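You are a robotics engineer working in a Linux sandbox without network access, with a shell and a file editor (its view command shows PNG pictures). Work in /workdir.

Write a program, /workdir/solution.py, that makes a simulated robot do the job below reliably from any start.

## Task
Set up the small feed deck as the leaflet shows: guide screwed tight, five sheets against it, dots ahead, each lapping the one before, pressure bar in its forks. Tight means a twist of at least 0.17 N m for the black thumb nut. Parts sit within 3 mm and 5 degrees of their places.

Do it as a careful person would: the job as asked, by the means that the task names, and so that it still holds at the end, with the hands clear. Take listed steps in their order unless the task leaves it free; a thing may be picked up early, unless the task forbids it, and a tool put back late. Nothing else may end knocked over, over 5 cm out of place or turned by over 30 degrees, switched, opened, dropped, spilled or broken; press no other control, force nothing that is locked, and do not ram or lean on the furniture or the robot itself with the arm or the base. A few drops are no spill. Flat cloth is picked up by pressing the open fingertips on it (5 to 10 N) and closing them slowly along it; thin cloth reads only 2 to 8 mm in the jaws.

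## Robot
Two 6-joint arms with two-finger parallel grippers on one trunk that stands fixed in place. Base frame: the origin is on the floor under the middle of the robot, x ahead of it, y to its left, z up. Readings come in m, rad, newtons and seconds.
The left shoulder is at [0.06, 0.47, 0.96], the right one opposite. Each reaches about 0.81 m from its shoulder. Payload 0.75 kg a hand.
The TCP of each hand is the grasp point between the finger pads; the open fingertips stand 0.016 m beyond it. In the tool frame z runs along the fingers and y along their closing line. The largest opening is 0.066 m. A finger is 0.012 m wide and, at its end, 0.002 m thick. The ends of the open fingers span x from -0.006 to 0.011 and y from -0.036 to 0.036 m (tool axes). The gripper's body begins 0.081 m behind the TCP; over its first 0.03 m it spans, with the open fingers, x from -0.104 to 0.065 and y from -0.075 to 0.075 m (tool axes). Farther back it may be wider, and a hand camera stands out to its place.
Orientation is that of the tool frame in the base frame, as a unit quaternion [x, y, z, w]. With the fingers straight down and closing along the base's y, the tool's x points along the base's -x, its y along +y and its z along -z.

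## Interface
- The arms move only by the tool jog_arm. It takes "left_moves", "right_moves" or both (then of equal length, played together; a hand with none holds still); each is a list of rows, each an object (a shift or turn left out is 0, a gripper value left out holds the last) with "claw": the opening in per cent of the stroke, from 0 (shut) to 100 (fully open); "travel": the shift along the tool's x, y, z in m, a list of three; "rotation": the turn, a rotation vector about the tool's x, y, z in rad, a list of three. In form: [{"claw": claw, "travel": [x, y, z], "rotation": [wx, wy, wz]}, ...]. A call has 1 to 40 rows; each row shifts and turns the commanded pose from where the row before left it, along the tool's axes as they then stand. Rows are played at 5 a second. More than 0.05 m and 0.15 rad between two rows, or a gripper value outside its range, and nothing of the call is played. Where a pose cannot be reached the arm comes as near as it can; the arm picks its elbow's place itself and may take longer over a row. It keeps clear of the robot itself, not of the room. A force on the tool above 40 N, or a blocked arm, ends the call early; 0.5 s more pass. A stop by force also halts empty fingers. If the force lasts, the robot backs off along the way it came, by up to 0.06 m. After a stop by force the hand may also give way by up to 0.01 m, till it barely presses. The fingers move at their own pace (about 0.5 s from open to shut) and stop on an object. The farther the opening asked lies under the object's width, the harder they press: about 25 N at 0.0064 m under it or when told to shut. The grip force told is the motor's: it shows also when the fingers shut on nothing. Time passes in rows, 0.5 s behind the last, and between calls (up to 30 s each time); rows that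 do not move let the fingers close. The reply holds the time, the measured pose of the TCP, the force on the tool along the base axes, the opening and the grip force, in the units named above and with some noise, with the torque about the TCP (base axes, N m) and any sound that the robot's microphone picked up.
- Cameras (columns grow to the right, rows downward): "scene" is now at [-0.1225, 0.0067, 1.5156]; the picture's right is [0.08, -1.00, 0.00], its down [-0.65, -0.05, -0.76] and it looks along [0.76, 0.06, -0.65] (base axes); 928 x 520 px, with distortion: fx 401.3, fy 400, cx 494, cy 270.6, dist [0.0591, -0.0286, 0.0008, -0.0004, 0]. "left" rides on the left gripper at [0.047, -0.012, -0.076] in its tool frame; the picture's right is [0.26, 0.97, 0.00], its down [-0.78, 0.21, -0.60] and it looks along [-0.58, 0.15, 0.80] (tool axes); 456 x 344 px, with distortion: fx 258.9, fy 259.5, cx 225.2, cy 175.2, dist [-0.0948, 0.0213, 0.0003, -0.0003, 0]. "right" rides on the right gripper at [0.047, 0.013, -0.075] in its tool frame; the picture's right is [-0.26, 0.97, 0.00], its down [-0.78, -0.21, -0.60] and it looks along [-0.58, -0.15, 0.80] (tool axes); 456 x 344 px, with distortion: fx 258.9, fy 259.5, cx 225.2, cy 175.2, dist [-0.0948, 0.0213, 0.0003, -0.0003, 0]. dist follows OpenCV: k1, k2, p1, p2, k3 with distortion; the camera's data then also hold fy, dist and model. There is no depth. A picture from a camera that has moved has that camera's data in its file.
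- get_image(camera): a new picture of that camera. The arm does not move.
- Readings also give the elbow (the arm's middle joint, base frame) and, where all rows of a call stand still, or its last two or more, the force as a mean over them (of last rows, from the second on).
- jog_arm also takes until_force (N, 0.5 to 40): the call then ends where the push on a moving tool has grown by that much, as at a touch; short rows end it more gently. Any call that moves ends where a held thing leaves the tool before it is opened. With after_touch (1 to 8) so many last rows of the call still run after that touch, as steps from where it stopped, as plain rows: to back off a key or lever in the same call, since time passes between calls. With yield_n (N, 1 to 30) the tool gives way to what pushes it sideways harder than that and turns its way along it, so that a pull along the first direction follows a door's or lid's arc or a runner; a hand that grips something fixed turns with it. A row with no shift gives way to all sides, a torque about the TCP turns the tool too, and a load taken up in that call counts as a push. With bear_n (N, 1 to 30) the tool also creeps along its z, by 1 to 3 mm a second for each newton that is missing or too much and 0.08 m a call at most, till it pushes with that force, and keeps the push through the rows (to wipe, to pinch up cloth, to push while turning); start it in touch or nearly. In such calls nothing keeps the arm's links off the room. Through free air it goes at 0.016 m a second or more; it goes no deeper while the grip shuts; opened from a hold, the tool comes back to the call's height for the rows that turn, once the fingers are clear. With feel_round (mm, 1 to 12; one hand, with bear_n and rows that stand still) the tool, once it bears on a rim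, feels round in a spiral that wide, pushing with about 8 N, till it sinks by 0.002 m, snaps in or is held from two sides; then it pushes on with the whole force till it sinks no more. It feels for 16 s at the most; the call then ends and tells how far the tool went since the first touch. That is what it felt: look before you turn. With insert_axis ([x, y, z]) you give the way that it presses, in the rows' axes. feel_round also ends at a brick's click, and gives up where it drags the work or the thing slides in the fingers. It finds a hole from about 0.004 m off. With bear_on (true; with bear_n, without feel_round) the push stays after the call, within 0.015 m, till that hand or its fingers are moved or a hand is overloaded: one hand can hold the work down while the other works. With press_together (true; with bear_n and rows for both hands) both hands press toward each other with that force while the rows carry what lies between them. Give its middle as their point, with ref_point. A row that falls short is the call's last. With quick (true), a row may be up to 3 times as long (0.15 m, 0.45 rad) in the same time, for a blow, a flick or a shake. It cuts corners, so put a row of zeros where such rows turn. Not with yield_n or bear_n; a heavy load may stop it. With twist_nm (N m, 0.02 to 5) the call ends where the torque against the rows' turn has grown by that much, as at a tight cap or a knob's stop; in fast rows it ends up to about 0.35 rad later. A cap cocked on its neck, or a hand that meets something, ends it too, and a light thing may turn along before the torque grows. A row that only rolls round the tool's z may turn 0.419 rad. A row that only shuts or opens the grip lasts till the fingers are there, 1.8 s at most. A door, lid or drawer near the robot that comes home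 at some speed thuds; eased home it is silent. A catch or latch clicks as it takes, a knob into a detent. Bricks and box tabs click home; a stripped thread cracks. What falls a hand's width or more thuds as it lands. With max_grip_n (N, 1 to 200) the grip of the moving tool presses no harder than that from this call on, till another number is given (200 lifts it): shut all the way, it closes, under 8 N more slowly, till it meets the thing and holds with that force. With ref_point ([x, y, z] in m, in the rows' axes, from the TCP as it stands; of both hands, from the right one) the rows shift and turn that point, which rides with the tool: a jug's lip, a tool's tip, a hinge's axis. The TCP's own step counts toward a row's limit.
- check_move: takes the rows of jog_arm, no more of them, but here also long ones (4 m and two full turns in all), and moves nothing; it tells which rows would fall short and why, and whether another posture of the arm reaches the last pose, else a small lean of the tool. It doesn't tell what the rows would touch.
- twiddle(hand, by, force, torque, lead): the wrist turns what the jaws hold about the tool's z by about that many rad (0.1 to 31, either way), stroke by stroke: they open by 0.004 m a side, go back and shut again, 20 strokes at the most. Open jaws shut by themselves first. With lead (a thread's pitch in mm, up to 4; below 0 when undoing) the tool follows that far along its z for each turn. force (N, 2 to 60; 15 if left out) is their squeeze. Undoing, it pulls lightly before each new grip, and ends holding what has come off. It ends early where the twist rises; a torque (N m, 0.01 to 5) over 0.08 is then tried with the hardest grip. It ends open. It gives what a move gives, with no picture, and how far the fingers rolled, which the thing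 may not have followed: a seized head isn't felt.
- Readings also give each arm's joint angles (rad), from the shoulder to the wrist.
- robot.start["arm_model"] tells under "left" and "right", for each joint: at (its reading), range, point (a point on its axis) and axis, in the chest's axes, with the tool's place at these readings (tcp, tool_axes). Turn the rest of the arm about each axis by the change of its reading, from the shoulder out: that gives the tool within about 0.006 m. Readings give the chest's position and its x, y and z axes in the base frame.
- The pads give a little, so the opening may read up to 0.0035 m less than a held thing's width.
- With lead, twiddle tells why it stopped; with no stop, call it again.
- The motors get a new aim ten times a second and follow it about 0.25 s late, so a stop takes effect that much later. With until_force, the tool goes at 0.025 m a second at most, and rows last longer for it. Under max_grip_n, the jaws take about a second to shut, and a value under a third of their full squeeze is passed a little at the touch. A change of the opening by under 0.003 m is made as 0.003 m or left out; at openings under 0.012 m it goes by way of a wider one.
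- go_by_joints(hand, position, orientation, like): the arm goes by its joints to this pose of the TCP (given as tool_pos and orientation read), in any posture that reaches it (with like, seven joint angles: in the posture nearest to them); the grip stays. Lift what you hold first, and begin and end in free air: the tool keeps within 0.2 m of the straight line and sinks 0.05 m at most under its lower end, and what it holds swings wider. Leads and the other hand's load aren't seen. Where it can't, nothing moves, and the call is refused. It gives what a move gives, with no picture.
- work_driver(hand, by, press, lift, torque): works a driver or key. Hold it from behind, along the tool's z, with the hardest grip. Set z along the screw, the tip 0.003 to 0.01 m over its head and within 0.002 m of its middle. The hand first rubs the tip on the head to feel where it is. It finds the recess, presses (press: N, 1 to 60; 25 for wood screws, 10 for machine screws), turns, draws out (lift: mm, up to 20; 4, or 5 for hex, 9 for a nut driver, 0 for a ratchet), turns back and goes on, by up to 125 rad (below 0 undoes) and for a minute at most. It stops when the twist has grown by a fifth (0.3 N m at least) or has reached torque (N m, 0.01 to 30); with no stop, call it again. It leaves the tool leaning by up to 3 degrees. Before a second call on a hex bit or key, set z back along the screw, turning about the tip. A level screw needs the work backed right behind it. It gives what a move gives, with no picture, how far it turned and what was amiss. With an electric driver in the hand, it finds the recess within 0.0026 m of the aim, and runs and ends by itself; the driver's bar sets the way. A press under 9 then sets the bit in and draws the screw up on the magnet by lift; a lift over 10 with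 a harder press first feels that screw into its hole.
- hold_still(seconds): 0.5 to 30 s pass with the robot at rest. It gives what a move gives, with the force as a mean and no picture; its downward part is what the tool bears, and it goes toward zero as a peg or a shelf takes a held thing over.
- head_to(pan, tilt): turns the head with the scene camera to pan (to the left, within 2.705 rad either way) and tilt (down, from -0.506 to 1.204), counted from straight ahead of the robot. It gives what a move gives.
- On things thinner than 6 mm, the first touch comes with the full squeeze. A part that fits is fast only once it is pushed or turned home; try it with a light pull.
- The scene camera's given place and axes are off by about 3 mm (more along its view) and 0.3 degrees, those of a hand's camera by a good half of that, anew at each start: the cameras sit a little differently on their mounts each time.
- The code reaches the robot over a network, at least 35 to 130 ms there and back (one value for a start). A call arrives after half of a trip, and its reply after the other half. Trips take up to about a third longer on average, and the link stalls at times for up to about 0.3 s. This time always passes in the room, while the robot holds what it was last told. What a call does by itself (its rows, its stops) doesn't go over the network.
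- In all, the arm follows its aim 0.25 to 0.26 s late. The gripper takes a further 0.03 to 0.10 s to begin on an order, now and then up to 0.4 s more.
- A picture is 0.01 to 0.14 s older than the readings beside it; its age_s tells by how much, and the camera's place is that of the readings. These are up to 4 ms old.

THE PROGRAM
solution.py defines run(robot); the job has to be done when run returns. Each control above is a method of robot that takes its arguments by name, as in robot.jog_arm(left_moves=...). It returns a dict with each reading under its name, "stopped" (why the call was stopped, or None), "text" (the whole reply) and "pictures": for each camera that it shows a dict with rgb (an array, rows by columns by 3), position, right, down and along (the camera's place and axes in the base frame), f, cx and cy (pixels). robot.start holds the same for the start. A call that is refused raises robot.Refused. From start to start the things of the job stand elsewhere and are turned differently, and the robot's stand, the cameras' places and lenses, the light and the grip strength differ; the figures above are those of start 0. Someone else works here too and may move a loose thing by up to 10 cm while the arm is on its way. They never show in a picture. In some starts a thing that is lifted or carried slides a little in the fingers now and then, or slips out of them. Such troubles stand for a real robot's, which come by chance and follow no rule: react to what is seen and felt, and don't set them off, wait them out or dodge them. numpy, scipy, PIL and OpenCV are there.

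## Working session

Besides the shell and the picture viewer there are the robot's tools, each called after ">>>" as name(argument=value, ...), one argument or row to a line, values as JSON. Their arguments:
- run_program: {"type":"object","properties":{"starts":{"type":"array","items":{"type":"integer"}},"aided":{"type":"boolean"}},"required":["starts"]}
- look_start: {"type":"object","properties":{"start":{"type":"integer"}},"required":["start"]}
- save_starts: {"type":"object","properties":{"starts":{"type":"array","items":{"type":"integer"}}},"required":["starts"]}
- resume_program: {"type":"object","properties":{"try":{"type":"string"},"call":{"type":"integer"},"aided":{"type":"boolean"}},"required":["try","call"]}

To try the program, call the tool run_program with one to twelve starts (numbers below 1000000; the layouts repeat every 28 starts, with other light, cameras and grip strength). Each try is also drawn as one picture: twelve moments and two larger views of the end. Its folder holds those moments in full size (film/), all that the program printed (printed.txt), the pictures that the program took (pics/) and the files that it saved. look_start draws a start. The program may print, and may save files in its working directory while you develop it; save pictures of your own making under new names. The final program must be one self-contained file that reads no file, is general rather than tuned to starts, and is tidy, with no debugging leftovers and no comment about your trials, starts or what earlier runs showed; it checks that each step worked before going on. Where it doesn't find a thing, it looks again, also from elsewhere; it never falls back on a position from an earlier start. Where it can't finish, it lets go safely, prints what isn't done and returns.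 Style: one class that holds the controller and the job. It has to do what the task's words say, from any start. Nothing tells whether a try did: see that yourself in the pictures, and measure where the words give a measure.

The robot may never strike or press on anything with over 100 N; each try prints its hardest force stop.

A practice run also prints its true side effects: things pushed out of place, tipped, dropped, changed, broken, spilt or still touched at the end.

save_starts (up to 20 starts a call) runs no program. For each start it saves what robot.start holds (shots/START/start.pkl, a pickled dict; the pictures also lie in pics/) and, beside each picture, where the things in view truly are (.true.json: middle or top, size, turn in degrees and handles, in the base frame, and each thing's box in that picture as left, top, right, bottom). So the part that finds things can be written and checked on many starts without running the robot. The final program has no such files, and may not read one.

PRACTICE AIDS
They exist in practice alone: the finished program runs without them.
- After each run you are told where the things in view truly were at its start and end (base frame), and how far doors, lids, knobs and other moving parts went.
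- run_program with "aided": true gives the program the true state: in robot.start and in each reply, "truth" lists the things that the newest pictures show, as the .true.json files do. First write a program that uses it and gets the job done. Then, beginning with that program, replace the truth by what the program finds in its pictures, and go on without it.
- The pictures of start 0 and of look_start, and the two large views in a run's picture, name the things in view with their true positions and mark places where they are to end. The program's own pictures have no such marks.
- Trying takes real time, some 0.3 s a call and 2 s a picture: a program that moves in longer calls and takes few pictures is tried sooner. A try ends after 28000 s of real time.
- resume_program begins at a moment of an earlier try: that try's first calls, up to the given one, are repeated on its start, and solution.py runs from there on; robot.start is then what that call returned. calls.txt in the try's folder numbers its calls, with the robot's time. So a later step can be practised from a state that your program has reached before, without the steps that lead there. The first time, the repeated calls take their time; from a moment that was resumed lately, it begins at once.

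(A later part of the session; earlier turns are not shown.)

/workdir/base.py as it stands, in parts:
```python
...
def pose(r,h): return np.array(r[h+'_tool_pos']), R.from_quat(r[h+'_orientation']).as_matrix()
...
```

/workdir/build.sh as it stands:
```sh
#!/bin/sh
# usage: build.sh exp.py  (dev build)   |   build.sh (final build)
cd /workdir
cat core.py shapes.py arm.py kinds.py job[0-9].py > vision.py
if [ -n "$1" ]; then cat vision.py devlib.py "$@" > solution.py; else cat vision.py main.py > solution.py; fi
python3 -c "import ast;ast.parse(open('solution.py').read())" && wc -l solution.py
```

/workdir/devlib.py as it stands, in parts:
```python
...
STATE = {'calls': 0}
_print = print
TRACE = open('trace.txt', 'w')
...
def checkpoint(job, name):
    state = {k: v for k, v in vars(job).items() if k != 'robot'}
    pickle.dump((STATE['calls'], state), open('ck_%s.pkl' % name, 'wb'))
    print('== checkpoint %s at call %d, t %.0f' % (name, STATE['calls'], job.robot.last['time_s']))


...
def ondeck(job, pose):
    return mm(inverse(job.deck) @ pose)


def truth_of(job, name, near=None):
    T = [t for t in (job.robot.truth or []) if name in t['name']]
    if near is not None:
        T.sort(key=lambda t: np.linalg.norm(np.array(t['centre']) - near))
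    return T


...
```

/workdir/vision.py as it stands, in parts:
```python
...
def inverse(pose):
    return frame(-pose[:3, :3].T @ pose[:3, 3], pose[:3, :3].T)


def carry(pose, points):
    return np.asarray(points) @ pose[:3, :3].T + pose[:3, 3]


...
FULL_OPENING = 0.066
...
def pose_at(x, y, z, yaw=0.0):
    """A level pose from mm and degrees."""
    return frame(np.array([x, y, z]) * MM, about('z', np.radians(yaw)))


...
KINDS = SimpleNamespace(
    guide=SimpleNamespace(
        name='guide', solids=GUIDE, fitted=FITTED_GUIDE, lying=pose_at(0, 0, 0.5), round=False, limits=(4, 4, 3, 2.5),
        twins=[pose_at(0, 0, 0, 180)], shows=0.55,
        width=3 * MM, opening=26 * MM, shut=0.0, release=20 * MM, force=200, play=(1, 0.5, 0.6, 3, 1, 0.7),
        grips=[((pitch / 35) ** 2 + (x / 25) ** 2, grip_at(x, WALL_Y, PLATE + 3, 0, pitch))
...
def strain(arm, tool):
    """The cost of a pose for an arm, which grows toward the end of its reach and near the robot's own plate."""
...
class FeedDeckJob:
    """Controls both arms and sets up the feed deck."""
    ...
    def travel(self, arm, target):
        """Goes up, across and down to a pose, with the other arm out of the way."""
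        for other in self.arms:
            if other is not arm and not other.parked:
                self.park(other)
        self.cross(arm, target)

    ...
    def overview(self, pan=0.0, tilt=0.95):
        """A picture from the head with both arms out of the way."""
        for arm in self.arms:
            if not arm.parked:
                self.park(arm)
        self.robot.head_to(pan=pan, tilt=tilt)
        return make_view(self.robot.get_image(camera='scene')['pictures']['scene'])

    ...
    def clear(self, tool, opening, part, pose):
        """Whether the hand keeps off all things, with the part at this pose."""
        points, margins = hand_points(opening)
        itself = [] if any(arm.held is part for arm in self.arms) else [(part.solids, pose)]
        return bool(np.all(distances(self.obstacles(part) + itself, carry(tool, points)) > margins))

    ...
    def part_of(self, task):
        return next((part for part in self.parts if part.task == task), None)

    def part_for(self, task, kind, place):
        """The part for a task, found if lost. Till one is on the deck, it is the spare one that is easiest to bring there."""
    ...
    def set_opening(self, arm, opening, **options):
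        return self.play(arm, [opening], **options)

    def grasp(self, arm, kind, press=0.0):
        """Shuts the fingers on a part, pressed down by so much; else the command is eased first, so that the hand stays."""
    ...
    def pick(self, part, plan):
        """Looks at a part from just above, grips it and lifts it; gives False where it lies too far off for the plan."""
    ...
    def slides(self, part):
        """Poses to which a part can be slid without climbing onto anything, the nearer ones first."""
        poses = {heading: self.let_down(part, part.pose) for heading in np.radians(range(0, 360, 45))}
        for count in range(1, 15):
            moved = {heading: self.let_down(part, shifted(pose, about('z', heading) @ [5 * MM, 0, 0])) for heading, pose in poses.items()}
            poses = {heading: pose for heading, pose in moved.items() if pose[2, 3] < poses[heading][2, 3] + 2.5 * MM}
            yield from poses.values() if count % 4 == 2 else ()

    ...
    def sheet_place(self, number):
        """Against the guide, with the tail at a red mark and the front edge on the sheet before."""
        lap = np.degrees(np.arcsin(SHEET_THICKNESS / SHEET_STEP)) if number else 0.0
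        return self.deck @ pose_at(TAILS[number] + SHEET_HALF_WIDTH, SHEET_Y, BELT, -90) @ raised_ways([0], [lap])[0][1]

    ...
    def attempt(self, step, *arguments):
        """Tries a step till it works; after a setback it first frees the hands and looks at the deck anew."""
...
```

```bash
cd /workdir && grep -v "pic \|steer\|settle" runs/059_start117/trace.txt | grep -v "plan inf" | cut -c1-210 | head -60; grep -c "plan inf" runs/059_start117/trace.txt
```

```text
#### step 8 sheet 3
  [334-335] travel 
  [336-337] travel 
  [338-338] recognise True sheet [ 10.14 -21.61  46.62   6.16  -0.7  -85.17] err [ -4.3   1.6   4.1   5.    5.6 -84.  -84.4]
  [329-338] search None sheet [ 10.14 -21.61  46.62   6.16  -0.7  -85.17] err [ -4.3   1.6   4.1   5.    5.6 -84.  -84.4]
  [338-339] travel 
  [340-340] recognise True sheet [ 10.59 -21.86  46.17   6.17  -1.13 -85.31] err [ -4.8   1.8   4.5   5.    5.7 -84.  -84.5]
  [338-340] lies_at False sheet [ 10.59 -21.86  46.17   6.17  -1.13 -85.31] err [ -4.8   1.8   4.5   5.    5.7 -84.  -84.5]
  [340-340] push_sheet False sheet [ 10.59 -21.86  46.17   6.17  -1.13 -85.31] err [ -4.8   1.8   4.5   5.    5.7 -84.  -84.5]
  [340-340] plan right cost 0.5 staged False grip [   0.12   -0.     15.02 -179.01    0.     18.82] end [  9.9  -29.8   47.03   6.53  -6.53 -89.83]
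  [340-344] travel 
  [345-345] recognise True sheet [  6.24 -19.33  51.44   4.02   3.6  -83.88] err [ -0.5  -0.6  -0.7   5.    4.9 -84.  -83.2]
         held 355 sheet err [ -0.7   1.1  -1.3   5.    4.6 -84.  -83.3] w 53.6 z 72
  [340-355] pick 
   [356] jog_arm stopped: stopped in row 5 (right hand): the held thing left the tool; the commanded pose is now the measured one
         held 356 sheet err [  0.1   0.1 -33.7   5.    8.7 -89.  -89.4] w 48.0 z 84
  [355-356] travel raised the sheet slipped out of the fingers
Setback: the sheet slipped out of the fingers.
  [356-358] let_go 
  [356-358] free_hands 
  [365-366] travel 
  [367-367] recognise True sheet [ 11.94 -26.66  49.25   5.63   2.87 -88.98] err [ -2.2  -0.4   1.5   5.    5.7 -89.  -88.2]
  [363-367] search None sheet [ 11.94 -26.66  49.25   5.63   2.87 -88.98] err [ -2.2  -0.4   1.5   5.    5.7 -89.  -88.2]
  [367-368] travel 
  [369-369] recognise True sheet [ 12.92 -26.18  47.85   6.57   2.51 -88.82] err [ -3.2  -0.9   2.9   5.    6.3 -89.  -88.1]
  [369-370] travel 
  [371-371] recognise True sheet [ 10.94 -27.38  50.51   6.69   1.55 -89.25] err [ -1.2   0.4   0.2   5.    6.2 -89.  -88.5]
  [367-371] lies_at False sheet [ 11.93 -26.78  49.18   6.63   2.03 -89.04] err [ -2.2  -0.3   1.5   5.    6.3 -89.  -88.3]
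  [371-371] push_sheet False sheet [ 11.93 -26.78  49.18   6.63   2.03 -89.04] err [ -2.2  -0.3   1.5   5.    6.3 -89.  -88.3]
  [371-371] plan right cost 0.4 staged False grip [ -2.    0.   13.5 180.   -0.    0. ] end [  9.9  -29.8   47.03   6.53  -6.53 -89.83]
  [371-372] travel 
  [373-373] recognise True sheet [ 10.53 -27.61  51.45   3.86   3.83 -89.37] err [ -0.9   0.6  -0.7   5.    4.9 -89.  -88.7]
         held 384 sheet err [ -1.3   0.1  -0.7   4.    4.5 -89.  -88.6] w 53.6 z 70
  [371-384] pick 
         held 385 sheet err [ -0.4   0.4  -0.9   8.    8.4 -90.  -89.3] w 53.6 z 82
  [384-385] travel 
  [385-386] check_hold None held [  8.08 -27.66  81.53   6.87  -6.59 -89.73] w 53.6 F [3.4, 2.9, 2.2]
         held 387 sheet err [ -0.9   0.1  -1.3   9.    8.7 -90.  -89.2] w 53.6 z 71
         held 388 sheet err [ -0.8  -0.5  -1.6   9.    8.7 -90.  -89.3] w 53.6 z 67
         held 389 sheet err [ -1.2  -0.5  -1.8   8.    8.4 -90.  -89.3] w 53.6 z 58
         held 390 sheet err [ -0.3   0.2  -1.2   9.    8.6 -90.  -89. ] w 53.6 z 58
         held 391 sheet err [ -0.7   0.4  -1.5   8.    8.4 -90.  -89.2] w 53.6 z 53
  [386-391] lower True held [  9.49 -31.5   53.22   6.79  -6.44 -89.77] w 53.6 F [-1.4, -1.3, 1.5]
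  [391-392] check_hold None held [  9.49 -32.15  52.87   7.5   -7.1  -89.86] w 53.6 F [-1.4, -1.3, 1.5]
         held 393 sheet err [ -0.2  -0.6  -1.4   8.    9.1 -89.  -88.7] w 53.6 z 49
         held 394 sheet err [ -1.3   0.3  -1.3   8.    9.  -90.  -89.7] w 53.6 z 49
  [392-394] lower True held [ 10.13 -31.43  49.04   7.56  -6.55 -90.25] w 53.6 F [-6.1, -5.4, 0.7]
         held 395 sheet err [ -1.3   0.5  -1.5   8.    9.4 -90.  -89.6] w 53.6 z 48
         held 396 sheet err [ -0.4   0.   -1.8   8.    8.8 -90.  -89.7] w 53.6 z 47
         held 397 sheet err [ -1.1   0.5  -1.8   8.    8.6 -90.  -89.6] w 53.6 z 46
         held 398 sheet err [ -0.8  -0.3  -1.    8.    8.6 -90.  -89.6] w 53.6 z 47
  [398-400] let_go 
  [400-401] travel 
  [402-402] recognise True sheet [  9.72 -29.11  42.96   2.55  -2.76 -90.13] err [ -1.   -0.   -0.3   3.    3.4 -90.  -89.4]
  [400-402] lies_at True sheet [  9.72 -29.11  42.96   2.55  -2.76 -90.13] err [ -1.   -0.   -0.3   3.    3.4 -90.  -89.4]
  [402-403] travel 
  [404-404] recognise True sheet [ 99.36 -29.28  41.05   1.17  -0.7  -89.73] err [ -0.7   0.   -0.3   0.    1.2 -90.  -89. ]
  [402-404] lies_at True sheet [ 99.36 -29.28  41.05   1.17  -0.7  -89.73] err [ -0.7   0.   -0.3   0.    1.2 -90.  -89. ]
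  [404-405] travel 
  [406-406] recognise True sheet [ 54.26 -30.65  43.53   4.15  -4.83 -90.1 ] err [  0.5  -0.1  -0.8   3.    5.7 -89.  -89.5]
0
```

```bash
cd /workdir
cat > e28.py <<'EOF'

ATTEMPTS = 6
REPEATS = 4


def dev_run(robot):
    job = FeedDeckJob(robot)
    STATE['job'] = job
    job.attempt(job.survey)
    rng = np.random.default_rng()
    layer = 0
    for k in range(5):
        place = job.sheet_place(layer)
        try:
            job.setbacks = 0
            sheet = job.part_for(layer, KINDS.sheet, place)
            here = ondeck(job, sheet.pose)
            for _ in range(3):
                plan = job.plan(sheet, place)
                if job.pick(sheet, plan):
                    break
            arm = plan.arm
            for _ in range(200):
                if k % 2:
                    spot = (here[0] + rng.uniform(-25, 25), rng.uniform(138, 178), 62, rng.uniform(-35, 5))
                else:
                    spot = (here[0] + rng.uniform(-20, 20), here[1] + rng.choice([-1, 1]) * rng.uniform(15, 45), 50, rng.uniform(-15, 15))
                tool = job.deck @ pose_at(*spot) @ arm.grip
                if strain(arm, tool) < np.inf and job.clear(tool, FULL_OPENING, sheet, sheet.pose):
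                    break
            job.travel(arm, tool)
            arm.held = None
            job.set_opening(arm, FULL_OPENING)
            sheet.lost = True
            robot.hold_still(seconds=1.0)
        except RuntimeError as e:
            print('setup', e, loud=True)
            job.attempt(job.free_hands)
            spot = (0, 0, 0, 0)
            if not job.part_of(layer):
                continue
            sheet = job.part_of(layer)
        job.overview()
        T = truth_of(job, 'sheet', sheet.pose[:3, 3])[0]
        lay = 'k%d at %s yaw %.0f tilt %.0f' % (k, (carry(inverse(job.deck), T['centre']) * 1000).round().tolist(), T['yaw'], T['tilt'])
        print('#### ' + lay)
        checkpoint(job, str(k))
        others = [p for p in job.parts if p.kind is KINDS.sheet and p.task is None]
        for p in others:
            p.task = 'keep'
        STATE['why'] = []
        ok = job.attempt(job.lay, layer)
        for p in others:
            p.task = None
        print(lay, 'OK' if ok else 'FAILED', ''.join(STATE['why']), loud=True)
        if ok:
            layer += 1
        else:
            job.attempt(job.free_hands)
            sheet.task = 'failed'
    job.attempt(job.withdraw)


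_print0 = print


def print(*a, loud=False, **k):
    s = str(a[0])
    if s.startswith('Setback'):
        STATE.setdefault('why', []).append(next((c for key, c in (('no hand', 'P'), ('slipped', 's'), ('not found', 'F'), ('between', 'b'), ('not where', 'w'), ('no longer', 'u'), ('not lie', 'l'), ('stopped', 'X'), ('get where', 'g')) if key in s), '?'))
        return _print(*a, file=TRACE, flush=True)
    _print0(*a, loud=loud, **k)
EOF
./build.sh full.py e28.py
```

```text
2190 solution.py
```

>>> run_program(
  starts=[5,17,20,10],
  aided=true,
)

```text
start 5: the program ran to its end; ended at 796 s after 418 calls; force stops 1, the hardest at 48 N; side effects: none; picture: runs/060_start5/film.png
truly, at the start (base frame, m): small feed deck middle [0.477, -0.043, 0.774], turned -90.0 degrees; aluminium guide middle [0.473, -0.238, 0.746], turned -90.0 degrees; small tag sheet middle [0.411, 0.147, 0.746], turned 2.0 degrees; small tag sheet middle [0.411, 0.231, 0.746], turned -1.0 degrees; small tag sheet middle [0.41, 0.315, 0.746], turned 1.0 degrees; small tag sheet middle [0.591, 0.205, 0.746], turned -2.0 degrees; small tag sheet middle [0.59, 0.289, 0.746], turned 1.0 degrees; pressure bar middle [0.504, -0.392, 0.758], turned 0.0 degrees; black thumb nut middle [0.559, -0.307, 0.743], turned -106.0 degrees; black thumb nut middle [0.342, -0.327, 0.743], turned -124.0 degrees; feed deck board middle [0.582, -0.043, 0.742], turned -90.0 degrees
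truly, at the end (base frame, m): small feed deck middle [0.477, -0.043, 0.774], turned -90.0 degrees; aluminium guide middle [0.473, -0.238, 0.746], turned -90.0 degrees; small tag sheet middle [0.488, -0.072, 0.78], turned -89.0 degrees; small tag sheet middle [0.443, -0.075, 0.78], turned -89.0 degrees; small tag sheet middle [0.396, -0.074, 0.78], turned -89.0 degrees; small tag sheet middle [0.578, -0.072, 0.778], turned -90.0 degrees; small tag sheet middle [0.532, -0.073, 0.78], turned -90.0 degrees; pressure bar middle [0.504, -0.392, 0.758], turned 0.0 degrees; black thumb nut middle [0.559, -0.307, 0.743], turned -106.0 degrees; black thumb nut middle [0.342, -0.327, 0.743], turned -124.0 degrees; folded red t-shirt middle [0.481, -0.575, 0.761], turned -89.0 degrees; folded red t-shirt middle [0.48, -0.583, 0.74], turned -91.0 degrees
k0 at [122.0, 292.0, 6.0] yaw 7 tilt 3 OK s
k1 at [95.0, 189.0, 1.0] yaw -9 tilt 4 OK 
k2 at [-55.0, 176.0, 3.0] yaw -2 tilt 15 OK PP
setup the sheet slipped out of the fingers
k3 at [-79.0, 192.0, 4.0] yaw -20 tilt 0 OK 
k4 at [-51.0, 403.0, 0.0] yaw -12 tilt 10 OK X
calls 418 pictures 95 cpu 219 t 796

start 17: the program ran to its end; ended at 954 s after 534 calls; force stops 0; side effects: none; picture: runs/060_start17/film.png
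truly, at the start (base frame, m): small feed deck middle [0.377, 0.0, 0.774], turned -90.0 degrees; aluminium guide middle [0.372, -0.195, 0.746], turned -90.0 degrees; small tag sheet middle [0.312, 0.19, 0.746], turned 2.0 degrees; small tag sheet middle [0.312, 0.274, 0.746], turned -1.0 degrees; small tag sheet middle [0.312, 0.358, 0.746], turned 1.0 degrees; small tag sheet middle [0.492, 0.248, 0.746], turned -2.0 degrees; small tag sheet middle [0.492, 0.332, 0.746], turned 1.0 degrees; pressure bar middle [0.402, -0.349, 0.758], turned 0.0 degrees; black thumb nut middle [0.471, -0.288, 0.743], turned 28.0 degrees; black thumb nut middle [0.518, -0.182, 0.743], turned -121.0 degrees; feed deck board middle [0.482, 0.0, 0.742], turned -90.0 degrees; feed deck leaflet middle [0.658, 0.0, 0.869], turned -90.0 degrees
truly, at the end (base frame, m): small feed deck middle [0.377, 0.0, 0.774], turned -90.0 degrees; aluminium guide middle [0.372, -0.195, 0.746], turned -90.0 degrees; small tag sheet middle [0.475, -0.029, 0.778], turned -90.0 degrees; small tag sheet middle [0.432, -0.03, 0.78], turned -90.0 degrees; small tag sheet middle [0.342, -0.03, 0.78], turned -90.0 degrees; small tag sheet middle [0.386, -0.031, 0.78], turned -90.0 degrees; small tag sheet middle [0.476, 0.144, 0.761], turned -6.0 degrees; pressure bar middle [0.402, -0.349, 0.758], turned 0.0 degrees; black thumb nut middle [0.471, -0.288, 0.743], turned 28.0 degrees; black thumb nut middle [0.518, -0.182, 0.743], turned -121.0 degrees; folded red t-shirt middle [0.381, -0.525, 0.761], turned -89.0 degrees; folded red t-shirt middle [0.38, -0.533, 0.74], turned -91.0 degrees
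k0 at [97.0, 208.0, 5.0] yaw -3 tilt 11 FAILED PPgggb
k1 at [-76.0, 159.0, 6.0] yaw 2 tilt 12 OK PP
k2 at [-47.0, 251.0, 8.0] yaw -3 tilt 10 OK 
k3 at [97.0, 144.0, 24.0] yaw -6 tilt 65 OK 
k4 at [-47.0, 375.0, 9.0] yaw 10 tilt 0 OK l
calls 534 pictures 109 cpu 280 t 954

start 20: the program ran to its end; ended at 752 s after 405 calls; force stops 5, the hardest at 50 N; side effects: none; picture: runs/060_start20/film.png
truly, at the start (base frame, m): small feed deck middle [0.441, -0.044, 0.774], turned -91.0 degrees; aluminium guide middle [0.433, -0.239, 0.746], turned -91.0 degrees; small tag sheet middle [0.379, 0.147, 0.746], turned 1.0 degrees; small tag sheet middle [0.38, 0.231, 0.746], turned -2.0 degrees; small tag sheet middle [0.382, 0.315, 0.746], turned 0.0 degrees; small tag sheet middle [0.56, 0.202, 0.746], turned -3.0 degrees; small tag sheet middle [0.561, 0.286, 0.746], turned 0.0 degrees; pressure bar middle [0.46, -0.393, 0.758], turned -1.0 degrees; black thumb nut middle [0.272, -0.354, 0.743], turned 98.0 degrees; black thumb nut middle [0.59, -0.274, 0.743], turned 54.0 degrees; feed deck board middle [0.546, -0.046, 0.742], turned -91.0 degrees
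truly, at the end (base frame, m): small feed deck middle [0.441, -0.044, 0.774], turned -91.0 degrees; aluminium guide middle [0.433, -0.239, 0.746], turned -91.0 degrees; small tag sheet middle [0.45, -0.074, 0.78], turned -91.0 degrees; small tag sheet middle [0.405, -0.073, 0.78], turned -91.0 degrees; small tag sheet middle [0.397, 0.36, 0.739], turned -8.0 degrees; small tag sheet middle [0.541, -0.075, 0.778], turned -91.0 degrees; small tag sheet middle [0.495, -0.074, 0.78], turned -91.0 degrees; pressure bar middle [0.46, -0.393, 0.758], turned -1.0 degrees; black thumb nut middle [0.272, -0.354, 0.743], turned 98.0 degrees; black thumb nut middle [0.59, -0.274, 0.743], turned 54.0 degrees; folded red t-shirt middle [0.431, -0.575, 0.761], turned -89.0 degrees; folded red t-shirt middle [0.43, -0.583, 0.74], turned -91.0 degrees
setup the sheet slipped out of the fingers
k0 at [115.0, 248.0, 8.0] yaw -3 tilt 0 OK 
setup the sheet slipped out of the fingers
k1 at [117.0, 335.0, 8.0] yaw -1 tilt 0 OK 
k2 at [-48.0, 221.0, 10.0] yaw -2 tilt 3 OK s
k3 at [-81.0, 152.0, 26.0] yaw -14 tilt 27 OK w
k4 at [-50.0, 402.0, 1.0] yaw -8 tilt 18 FAILED XXgXXX
calls 405 pictures 96 cpu 219 t 752

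start 10: the program ran to its end; ended at 850 s after 395 calls; force stops 0; side effects: none; picture: runs/060_start10/film.png
truly, at the start (base frame, m): small feed deck middle [0.377, -0.1, 0.774], turned -90.0 degrees; aluminium guide middle [0.372, -0.295, 0.746], turned -90.0 degrees; small tag sheet middle [0.312, 0.09, 0.746], turned 2.0 degrees; small tag sheet middle [0.312, 0.174, 0.746], turned -1.0 degrees; small tag sheet middle [0.312, 0.258, 0.746], turned 1.0 degrees; small tag sheet middle [0.492, 0.148, 0.746], turned -2.0 degrees; small tag sheet middle [0.492, 0.232, 0.746], turned 1.0 degrees; pressure bar middle [0.402, -0.449, 0.758], turned 0.0 degrees; black thumb nut middle [0.233, -0.258, 0.743], turned 98.0 degrees; black thumb nut middle [0.512, -0.304, 0.743], turned -109.0 degrees; feed deck board middle [0.482, -0.1, 0.742], turned -90.0 degrees
truly, at the end (base frame, m): small feed deck middle [0.377, -0.1, 0.774], turned -90.0 degrees; aluminium guide middle [0.372, -0.295, 0.746], turned -90.0 degrees; small tag sheet middle [0.475, -0.129, 0.778], turned -90.0 degrees; small tag sheet middle [0.295, -0.128, 0.78], turned -90.0 degrees; small tag sheet middle [0.342, -0.13, 0.78], turned -90.0 degrees; small tag sheet middle [0.431, -0.129, 0.78], turned -90.0 degrees; small tag sheet middle [0.386, -0.129, 0.78], turned -90.0 degrees; pressure bar middle [0.402, -0.449, 0.758], turned 0.0 degrees; black thumb nut middle [0.233, -0.258, 0.743], turned 98.0 degrees; black thumb nut middle [0.512, -0.304, 0.743], turned -109.0 degrees; folded red t-shirt middle [0.381, -0.625, 0.761], turned -89.0 degrees; folded red t-shirt middle [0.38, -0.633, 0.74], turned -91.0 degrees
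k0 at [-62.0, 157.0, 7.0] yaw -1 tilt 12 OK P
k1 at [122.0, 166.0, 26.0] yaw -25 tilt 18 OK l
k2 at [122.0, 373.0, 6.0] yaw 16 tilt 10 OK 
k3 at [-83.0, 169.0, 10.0] yaw -2 tilt 17 OK P
k4 at [-75.0, 233.0, 10.0] yaw -2 tilt 0 OK l
calls 395 pictures 93 cpu 317 t 850
```

```bash
cd /workdir
awk '/#### k4/{f=1} f' runs/060_start20/trace.txt | grep -v "pic \|plan inf" | cut -c1-200 | head -70
```

```text
#### k4 at [-50.0, 402.0, 1.0] yaw -8 tilt 18
== checkpoint 4 at call 301, t 582
         steer 304 want [626,275,481,2,-744,318] miss [-5,4,1,2,-4,11] lead [-1,-3,-2,2,-9,6] way [1,1,1,1,-1,1] reach 281
  [303-304] travel 
  [305-305] recognise True sheet [-51.27 401.93   3.53 -17.91   1.48  -6.33] err [-1.6  0.6 -1.8 18.  18.  -8.  -7.7]
  [301-305] search None sheet [-51.27 401.93   3.53 -17.91   1.48  -6.33] err [-1.6  0.6 -1.8 18.  18.  -8.  -7.7]
  [305-305] lies_at False sheet [-51.27 401.93   3.53 -17.91   1.48  -6.33] err [-1.6  0.6 -1.8 18.  18.  -8.  -7.7]
  [305-305] push_sheet False sheet [-51.27 401.93   3.53 -17.91   1.48  -6.33] err [-1.6  0.6 -1.8 18.  18.  -8.  -7.7]
  [305-305] plan left cost 0.5 staged False grip [ -0.12   0.    15.02   0.   168.     0.  ] end [-80.1  -29.8   47.03   6.53  -6.53 -89.83]
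         steer 306 want [-322,346,-63,693,-383,-720] miss [-1,8,-3,-5,3,-12] lead [4,-6,-3,0,-6,-3] way [-1,1,1,1,-1,-1] reach 298
  [305-306] travel 
  [307-307] recognise True sheet [-50.75 402.42   3.45 -18.17   1.39  -6.58] err [-2.2  0.2 -1.7 18.  18.2 -8.  -7.9]
         steer 308 want [18,112,-21,153,-78,-139] miss [0,5,-4,-20,-2,17] lead [4,-12,-1,5,-8,7] way [1,1,-1,1,-1,-1] reach 308
  [308-308] settle True [ 0.13  1.34 -1.75  0.47  0.25 -0.05]
         steer 310 want [14,40,4,105,-32,-101] miss [5,-7,4,-12,-7,24] lead [4,-17,2,21,-6,-7] way [1,1,1,1,-1,-1] reach 303
         steer 312 want [3,13,0,28,-11,-35] miss [-7,-13,6,6,5,0] lead [0,-11,0,30,-5,-27] way [1,1,0,1,-1,-1] reach 305
   [313] jog_arm stopped: stopped in row 1 (left hand): the force on the tool passed its limit at 45 N (the readings are from after the stop); the commanded pose is now the measured one
         steer 313 want [5,13,-4,4,-6,-12] miss [-8,-14,9,13,3,-6] lead [5,-1,0,25,-9,-27] way [1,1,-1,1,-1,-1] reach 302
  [311-313] settle raised the left arm was stopped: stopped in row 1 (left hand): the force on the tool passed its limit at 45 N (the readings are from after the stop); the commanded pose is now the m
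  [305-313] pick raised the left arm was stopped: stopped in row 1 (left hand): the force on the tool passed its limit at 45 N (the readings are from after the stop); the commanded pose is now the mea
Setback: the left arm was stopped: stopped in row 1 (left hand): the force on the tool passed its limit at 45 N (the readings are from after the stop); the commanded pose is now the measured one.
         steer 315 want [-21,-160,-5,-265,118,272] miss [1,0,5,2,1,-3] lead [0,0,0,0,0,0] way [-1,-1,-1,-1,1,1] reach 306
  [313-315] let_go 
  [313-315] free_hands 
         steer 316 want [0,-157,-40,-177,161,210] miss [-2,6,4,6,-9,-6] lead [-1,0,-4,-2,-1,3] way [0,-1,-1,-1,1,1] reach 316
         steer 318 want [-310,-472,-359,-534,979,189] miss [-6,-19,7,1,-2,-12] lead [0,-20,-6,0,0,0] way [-1,-1,-1,-1,1,-1] reach 403
  [320-320] lies_at False sheet [-50.61 402.68   3.19 -18.13   1.28  -6.61] err [-2.3 -0.1 -1.4 18.  18.2 -8.  -8. ]
  [320-320] push_sheet False sheet [-50.61 402.68   3.19 -18.13   1.28  -6.61] err [-2.3 -0.1 -1.4 18.  18.2 -8.  -8. ]
  [320-320] plan left cost 0.6 staged False grip [-10.12   0.    15.02   0.   168.     0.  ] end [-80.1  -29.8   47.03   6.53  -6.53 -89.83]
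         steer 321 want [297,620,440,730,-1135,-437] miss [0,7,-10,-14,10,6] lead [4,-5,-12,-1,1,0] way [1,1,1,1,-1,-1] reach 290
  [320-321] travel 
  [322-322] recognise True sheet [-49.78 402.06   3.09 -18.8    1.53  -6.58] err [-3.1  0.5 -1.3 18.  18.9 -8.  -8. ]
         steer 323 want [16,123,-21,175,-74,-164] miss [-4,4,0,1,0,-11] lead [4,-10,-4,10,-7,-5] way [1,1,-1,1,-1,-1] reach 300
  [323-323] settle True [-0.64  1.27 -1.47  0.1   0.06 -0.37]
         steer 325 want [19,42,1,96,-37,-83] miss [-12,-6,7,24,-2,-27] lead [7,-14,-5,10,-7,5] way [1,1,1,1,-1,-1] reach 296
         steer 327 want [18,15,-4,5,-15,0] miss [-15,-16,6,-8,6,9] lead [17,-9,-11,-5,-5,14] way [1,1,-1,1,-1,0] reach 301
   [328] jog_arm stopped: stopped in row 1 (left hand): the force on the tool passed its limit at 40 N (the readings are from after the stop); the commanded pose is now the measured one
         steer 328 want [15,16,-5,12,-8,-13] miss [-16,-17,6,-10,10,13] lead [29,4,-15,2,-10,12] way [1,1,-1,1,-1,-1] reach 295
  [326-328] settle raised the left arm was stopped: stopped in row 1 (left hand): the force on the tool passed its limit at 40 N (the readings are from after the stop); the commanded pose is now the m
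  [320-328] pick raised the left arm was stopped: stopped in row 1 (left hand): the force on the tool passed its limit at 40 N (the readings are from after the stop); the commanded pose is now the mea
Setback: the left arm was stopped: stopped in row 1 (left hand): the force on the tool passed its limit at 40 N (the readings are from after the stop); the commanded pose is now the measured one.
         steer 330 want [-22,-164,-5,-280,118,287] miss [-1,-2,6,-3,5,2] lead [0,0,0,0,0,0] way [-1,-1,-1,-1,1,1] reach 298
  [328-330] let_go 
  [328-330] free_hands 
         steer 331 want [0,-160,-41,-182,162,217] miss [-1,6,3,7,-13,-3] lead [1,2,-5,3,-4,-1] way [0,-1,-1,-1,1,1] reach 308
         steer 333 want [-291,-451,-389,-553,976,211] miss [9,-16,-5,-1,5,6] lead [0,-20,-6,0,0,0] way [-1,-1,-1,-1,1,-1] reach 403
  [335-335] lies_at False sheet [-49.29 402.29   2.4  -18.63   1.33  -6.62] err [-3.6  0.3 -0.6 18.  18.7 -8.  -8. ]
  [335-335] push_sheet False sheet [-49.29 402.29   2.4  -18.63   1.33  -6.62] err [-3.6  0.3 -0.6 18.  18.7 -8.  -8. ]
  [335-335] plan left cost 0.7 staged False grip [  9.88   0.    15.02   0.   168.     0.  ] end [-80.1  -29.8   47.03   6.53  -6.53 -89.83]
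         steer 336 want [280,667,372,709,-1112,-426] miss [-7,11,7,-5,-10,-4] lead [-7,-7,-2,1,-4,-5] way [1,1,1,1,-1,-1] reach 309
  [335-336] travel 
  [337-337] recognise True sheet [-50.75 402.33   3.5  -18.1    1.15  -6.59] err [-2.1  0.3 -1.7 18.  18.1 -8.  -7.9]
         steer 338 want [36,97,-24,116,-75,-100] miss [1,3,2,14,-5,-14] lead [-2,-16,-8,5,-1,-1] way [1,1,-1,1,-1,-1] reach 319
  [338-338] settle True [ 0.04 -0.59 -1.07 -0.07 -0.16 -0.01]
         steer 340 want [11,42,-1,64,-29,-62] miss [0,-2,-8,-14,3,24] lead [-3,-19,-9,-2,3,10] way [1,1,-1,1,-1,-1] reach 319
         steer 342 want [5,10,7,17,-12,-22] miss [-3,-9,-1,8,-5,-9] lead [-3,-18,-3,9,1,-9] way [1,1,1,1,-1,-1] reach 314
         steer 343 want [2,9,3,0,3,0] miss [-3,-8,-4,0,1,-2] lead [-1,-10,-2,8,4,-2] way [1,1,1,0,1,0] reach 313
         steer 344 want [3,9,4,0,0,0] miss [-2,-9,-4,-6,-1,6] lead [2,-3,1,8,4,-2] way [1,1,1,0,0,0] reach 313
         steer 345 want [3,8,4,3,0,0] miss [-3,-8,-4,-1,-2,4] lead [4,3,5,10,4,-2] way [1,1,1,1,0,0] reach 312
         steer 346 want [3,8,3,-3,3,0] miss [-2,-8,-2,5,-7,-2] lead [6,10,8,11,4,-2] way [1,1,1,-1,1,0] reach 311
         steer 347 want [2,8,4,0,5,0] miss [-6,-7,-3,13,0,-15] lead [8,16,10,7,9,-2] way [1,1,1,0,1,0] reach 310
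         steer 348 want [4,7,4,-3,0,0] miss [-5,-7,-6,-3,2,3] lead [13,22,12,-2,8,3] way [1,1,1,-1,0,0] reach 309
         steer 349 want [5,7,4,-1,0,0] miss [-5,-7,-3,10,0,-12] lead [17,27,17,1,8,3] way [1,1,1,0,0,0] reach 309
         steer 350 want [5,7,3,-10,0,12] miss [-3,-7,-4,-1,-4,-2] lead [21,33,19,-5,8,7] way [1,1,1,-1,0,1] reach 308
         steer 351 want [3,7,4,3,4,0] miss [-2,-7,-5,-9,-5,7] lead [24,38,23,-4,10,9] way [1,1,1,1,1,0] reach 307
  [341-351] settle False [ 3.99  1.39  3.11  0.31 -0.94  0.13]
         steer 352 want [0,0,0,0,0,0] miss [-23,-62,-30,7,-13,-7] lead [-3,-18,-3,9,1,-9] way [0,0,0,0,0,0] reach 317
  [335-352] pick raised the left hand does not get where it should
Setback: the left hand does not get where it should.
         steer 354 want [-18,-140,-20,-246,121,254] miss [-30,-75,-20,12,-28,-12] lead [-3,-18,-3,9,1,-9] way [-1,-1,-1,-1,1,1] reach 332
```

```bash
cd /workdir && awk '/#### k0/{f=1} /#### k1/{f=0} f' runs/060_start17/trace.txt | grep -v "pic \|plan inf\|steer\|travel" | cut -c1-200 | head -70
```

```text
#### k0 at [97.0, 208.0, 5.0] yaw -3 tilt 11
== checkpoint 0 at call 52, t 120
  [56-56] recognise True sheet [ 99.45 208.83   5.07   9.83  -0.31  -2.31] err [-0.6 -0.5 -0.4 11.   9.8 -3.  -2.4]
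  [52-56] search None sheet [ 99.45 208.83   5.07   9.83  -0.31  -2.31] err [-0.6 -0.5 -0.4 11.   9.8 -3.  -2.4]
  [56-56] lies_at False sheet [ 99.45 208.83   5.07   9.83  -0.31  -2.31] err [-0.6 -0.5 -0.4 11.   9.8 -3.  -2.4]
  [56-56] push_sheet False sheet [ 99.45 208.83   5.07   9.83  -0.31  -2.31] err [-0.6 -0.5 -0.4 11.   9.8 -3.  -2.4]
  [56-56] plan left cost 1.2 staged False grip [ -1.89   0.    15.71   0.   158.     0.  ] end [ 99.89 -29.8   47.82   7.85  -7.85 -89.75]
  [59-59] settle True [ 0.77  0.54  2.5  -0.03 -0.43 -0.4 ]
  [60-61] settle True [-0.42  0.18 -0.37 -0.05  0.28 -0.12]
  [62-64] let_go 
  [56-64] drag_clear None sheet [ 92.38 201.75   6.04   0.09   4.44  -2.26] err [ 5.3  4.3 -1.3 10.   4.4 -2.  -2.3]
Setback: no hand can take the sheet to its place.
  [64-66] let_go 
  [64-66] free_hands 
  [75-75] recognise True sheet [ 97.66 207.19   4.62   9.8   -0.44  -1.42] err [ 0.2 -0.9  0.1 10.   9.8 -2.  -1.5]
  [71-75] search None sheet [ 97.66 207.19   4.62   9.8   -0.44  -1.42] err [ 0.2 -0.9  0.1 10.   9.8 -2.  -1.5]
  [75-75] lies_at False sheet [ 97.66 207.19   4.62   9.8   -0.44  -1.42] err [ 0.2 -0.9  0.1 10.   9.8 -2.  -1.5]
  [75-75] push_sheet False sheet [ 97.66 207.19   4.62   9.8   -0.44  -1.42] err [ 0.2 -0.9  0.1 10.   9.8 -2.  -1.5]
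  [75-75] plan left cost 1.2 staged False grip [ -1.89   0.    15.71   0.   158.     0.  ] end [ 99.89 -29.8   47.82   7.85  -7.85 -89.75]
  [78-79] settle True [-1.39 -0.24 -1.76  0.03  0.34 -0.14]
  [80-80] settle True [-0.19  0.82  0.65  0.46  0.23 -0.42]
  [81-83] let_go 
  [75-83] drag_clear None sheet [ 87.66 207.18   6.51   0.51   4.64  -1.44] err [ 6.  -0.1 -1.8 10.   4.7 -1.  -1.5]
Setback: no hand can take the sheet to its place.
  [83-85] let_go 
  [83-85] free_hands 
  [94-94] recognise True sheet [ 94.2  208.06   5.6    8.43  -0.82  -0.95] err [-0.4 -0.8 -0.9 10.   8.5 -1.  -1.1]
  [90-94] search None sheet [ 94.2  208.06   5.6    8.43  -0.82  -0.95] err [-0.4 -0.8 -0.9 10.   8.5 -1.  -1.1]
  [94-94] lies_at False sheet [ 94.2  208.06   5.6    8.43  -0.82  -0.95] err [-0.4 -0.8 -0.9 10.   8.5 -1.  -1.1]
  [94-94] push_sheet False sheet [ 94.2  208.06   5.6    8.43  -0.82  -0.95] err [-0.4 -0.8 -0.9 10.   8.5 -1.  -1.1]
  [94-94] plan left cost 9.5 staged False grip [ -1.89   0.    19.71   0.   158.     0.  ] end [100.2  -29.8   45.47   3.93  -3.93 -89.94]
  [96-96] recognise True sheet [ 93.37 208.78   6.97   8.99  -0.13  -1.32] err [ 0.4 -1.5 -2.3 10.   9.  -1.  -1.4]
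  [97-97] settle True [-1.2  -0.18 -1.62  0.31  0.14  0.08]
  [100-101] settle True [-0.11 -0.55  0.19 -0.26 -0.25 -0.02]
         held 104 sheet err [ 0.2 -3.4 -2.3 10.   9.3 -1.  -1.8] w 53.6 z 28
  [94-104] pick 
         held 105 sheet err [ -3.6   0.6  -1.9   6.    5.3 -90.  -90.3] w 53.6 z 78
  [105-106] check_hold None held [ 98.7  -27.71  76.99   4.4   -4.24 -89.81] w 53.6 F [1.3, -1.0, 2.1]
         held 107 sheet err [ -0.3  -0.1  -0.6   7.    6.2 -90.  -89.8] w 53.6 z 65
         held 108 sheet err [ -0.7  -0.3  -1.3   6.    5.9 -90.  -90. ] w 53.6 z 60
  [106-108] settle False [-1.63  2.35 -5.46 -0.52 -0.84  0.04]
         held 109 sheet err [ -0.9  -0.   -0.8   6.    5.8 -90.  -89.6] w 53.6 z 58
         held 110 sheet err [ -1.1   0.3  -1.1   6.    5.6 -90.  -89.7] w 53.6 z 56
  [108-110] settle False [-1.08  0.84 -1.69 -0.78 -0.52  0.37]
         held 111 sheet err [ -1.2   0.   -1.    7.    5.8 -90.  -89.6] w 53.6 z 53
         held 112 sheet err [ -0.6  -0.   -1.3   6.    5.5 -90.  -89.8] w 53.6 z 52
  [110-112] settle False [ 1.36  1.99  0.54 -0.33 -0.48  0.23]
  [106-112] lower True held [101.71 -29.9   52.02   4.05  -4.55 -89.68] w 53.6 F [-5.5, 6.9, 1.1]
  [112-113] check_hold None held [101.04 -29.98  51.61   3.92  -5.34 -89.71] w 53.6 F [-5.5, 6.9, 1.1]
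         held 114 sheet err [ -0.5   0.5  -0.7   7.    6.5 -90.  -89.9] w 53.6 z 49
         held 115 sheet err [ -0.9   0.2  -1.4   6.    6.3 -90.  -90.2] w 53.6 z 48
  [113-115] settle False [ 0.47  0.87  1.15 -0.68 -1.28 -0.13]
  [113-115] lower True held [101.07 -31.14  48.16   4.39  -5.47 -90.  ] w 53.6 F [-7.5, 8.5, 2.8]
         held 116 sheet err [ -0.4  -0.1  -0.7   6.    5.7 -90.  -90.3] w 53.6 z 48
         held 117 sheet err [ -0.6  -0.1  -0.5   6.    5.7 -90.  -90.3] w 53.6 z 48
         held 118 sheet err [ -0.6  -0.1  -0.6   6.    5.8 -90.  -90.3] w 53.6 z 48
         held 119 sheet err [ -1.1  -0.4  -0.8   6.    5.4 -90.  -90.2] w 53.6 z 48
         held 120 sheet err [ -0.2  -0.4  -0.6   6.    5.5 -90.  -90.1] w 53.6 z 48
         held 121 sheet err [ -0.3  -0.3  -0.7   5.    5.3 -90.  -89.9] w 53.4 z 48
         held 122 sheet err [ -0.3  -0.3  -0.7   5.    5.1 -90.  -89.9] w 53.4 z 48
         held 123 sheet err [ -0.3  -0.3  -0.6   6.    5.2 -90.  -89.9] w 53.4 z 48
         held 124 sheet err [ -0.4  -0.3  -0.5   6.    5.4 -90.  -89.9] w 53.4 z 48
         held 125 sheet err [ -0.3  -0.3  -0.6   6.    5.3 -90.  -90. ] w 53.6 z 48
  [115-125] settle False [ 0.15 -1.38  2.83 -0.29 -0.28  0.07]
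         held 126 sheet err [ -0.1  -0.2  -0.7   6.    5.4 -90.  -90.1] w 53.6 z 48
Setback: the left hand does not get where it should.
         held 127 sheet err [  0.    0.   -0.8   5.    4.7 -90.  -90. ] w 53.6 z 69
         held 128 sheet err [-0.5 -1.5 -1.8 10.   9.1 -1.  -0.8] w 53.6 z 45
         held 129 sheet err [-0.5 -3.5 -2.1  9.   8.3 -1.  -1.3] w 53.6 z 29
         held 130 sheet err [-1.1 -3.2 -2.3 10.   8.8 -1.  -1.5] w 53.6 z 26
```

```bash
cd /workdir && for s in 5 17 10; do echo s$s; grep "search None\|drag_clear\|####\|check_hold" runs/060_start$s/trace.txt | grep -B1 -A1 drag_clear | cut -c1-150; done; awk '/#### k4/{f=1} f' runs/060_start5/trace.txt | grep "stopped\|search\|plan " | head -4 | cut -c1-170; grep -n "bear_n" -r runs/060_start17/calls.txt | head -3; sed -n '62,63p' runs/060_start17/calls.txt
```

```text
s5
  [203-207] search None sheet [-53.69 167.26   7.74  13.03  -0.01  -2.55] err [-3.  -0.2 -0.  15.  13.  -2.  -2.8]
  [207-216] drag_clear None sheet [-46.65 174.36   8.6    0.     0.    -2.53] err [-8.1 -4.5  0.1 17.   0.  -2.  -2.8]
  [223-227] search None sheet [-52.18 170.78   8.35  15.29  -0.17  -1.97] err [-2.5 -0.7  0.4 17.  15.3 -2.  -2.2]
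  [227-236] drag_clear None sheet [-45.14 177.88   8.6    0.     0.    -1.97] err [-6.6 -3.1  0.1  0.   0.  -2.  -2.2]
  [243-247] search None sheet [-49.38 175.47   8.87  -0.16  -0.23  -1.68] err [-2.3 -0.7 -0.2  0.   0.3 -2.  -1.9]
s17
  [52-56] search None sheet [ 99.45 208.83   5.07   9.83  -0.31  -2.31] err [-0.6 -0.5 -0.4 11.   9.8 -3.  -2.4]
  [56-64] drag_clear None sheet [ 92.38 201.75   6.04   0.09   4.44  -2.26] err [ 5.3  4.3 -1.3 10.   4.4 -2.  -2.3]
  [71-75] search None sheet [ 97.66 207.19   4.62   9.8   -0.44  -1.42] err [ 0.2 -0.9  0.1 10.   9.8 -2.  -1.5]
  [75-83] drag_clear None sheet [ 87.66 207.18   6.51   0.51   4.64  -1.44] err [ 6.  -0.1 -1.8 10.   4.7 -1.  -1.5]
  [90-94] search None sheet [ 94.2  208.06   5.6    8.43  -0.82  -0.95] err [-0.4 -0.8 -0.9 10.   8.5 -1.  -1.1]
--
  [243-247] search None sheet [-73.21 158.71   5.63  11.44  -0.44   1.81] err [-0.9  0.5  0.1 12.  11.5  2.   1.7]
  [247-258] drag_clear None sheet [-52.02 179.94   8.6    0.     0.     1.59] err [-14.1 -15.   -0.9  15.    0.    1.    1.5]
  [265-269] search None sheet [-65.89 165.35   6.71  13.89  -0.5    1.51] err [-0.3 -0.1  1.  15.  13.9  1.   1.4]
  [269-277] drag_clear None sheet [-65.9  175.35   8.6    0.     0.     1.33] err [-1.3  1.6  0.1  0.   0.   1.   1.3]
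  [284-288] search None sheet [-67.18 176.98   8.89  -0.16  -0.25   1.04] err [ 0.  -0.  -0.2  0.   0.3  1.   1. ]
s10
  [53-57] search None sheet [-58.59 158.24   5.57  11.48   0.05  -1.3 ] err [-1.4  1.   0.2 12.  11.5 -1.  -1.3]
  [57-67] drag_clear None sheet [-37.39 179.46   6.37  -0.05  -4.69  -1.12] err [-5.6 -1.5  2.3  0.   4.7  0.  -1.1]
  [74-78] search None sheet [-42.37 177.26   8.84  -0.22  -0.16   0.43] err [-0.7  0.7 -0.1  0.   0.3  0.   0.4]
--
  [281-285] search None sheet [-80.12 171.24   8.87  16.28   0.03  -1.59] err [-0.9  0.1 -0.1 17.  16.3 -2.  -1.6]
  [285-295] drag_clear None sheet [-73.05 178.32   8.6    0.     0.    -1.57] err [-2.  -0.3  0.1  0.   0.  -1.  -1.6]
  [302-306] search None sheet [-74.22 178.35   8.93  -0.19  -0.21  -0.88] err [-0.8 -0.4 -0.2  0.   0.3 -1.  -0.9]
  [366-370] search None sheet [-49.13 394.74   6.35  -9.3   -3.41 -13.07] err [ -3.4  -1.2  -1.6  10.    9.9 -12.  -13. ]
  [370-370] plan left cost 3.1 staged False grip [-43.    0.   13.5   0.  180.    0. ] end [-80.25 -29.8   49.52   6.53  -6.53 -89.83]
   [384] jog_arm stopped: stopped in row 1 (left hand): the force on the tool passed its limit at 48 N (the readings are from after the stop); the commanded pose is now t
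  [376-384] settle raised the left arm was stopped: stopped in row 1 (left hand): the force on the tool passed its limit at 48 N (the readings are from after the stop); t
62 153.2 s jog_arm
63 154.0 s jog_arm
```

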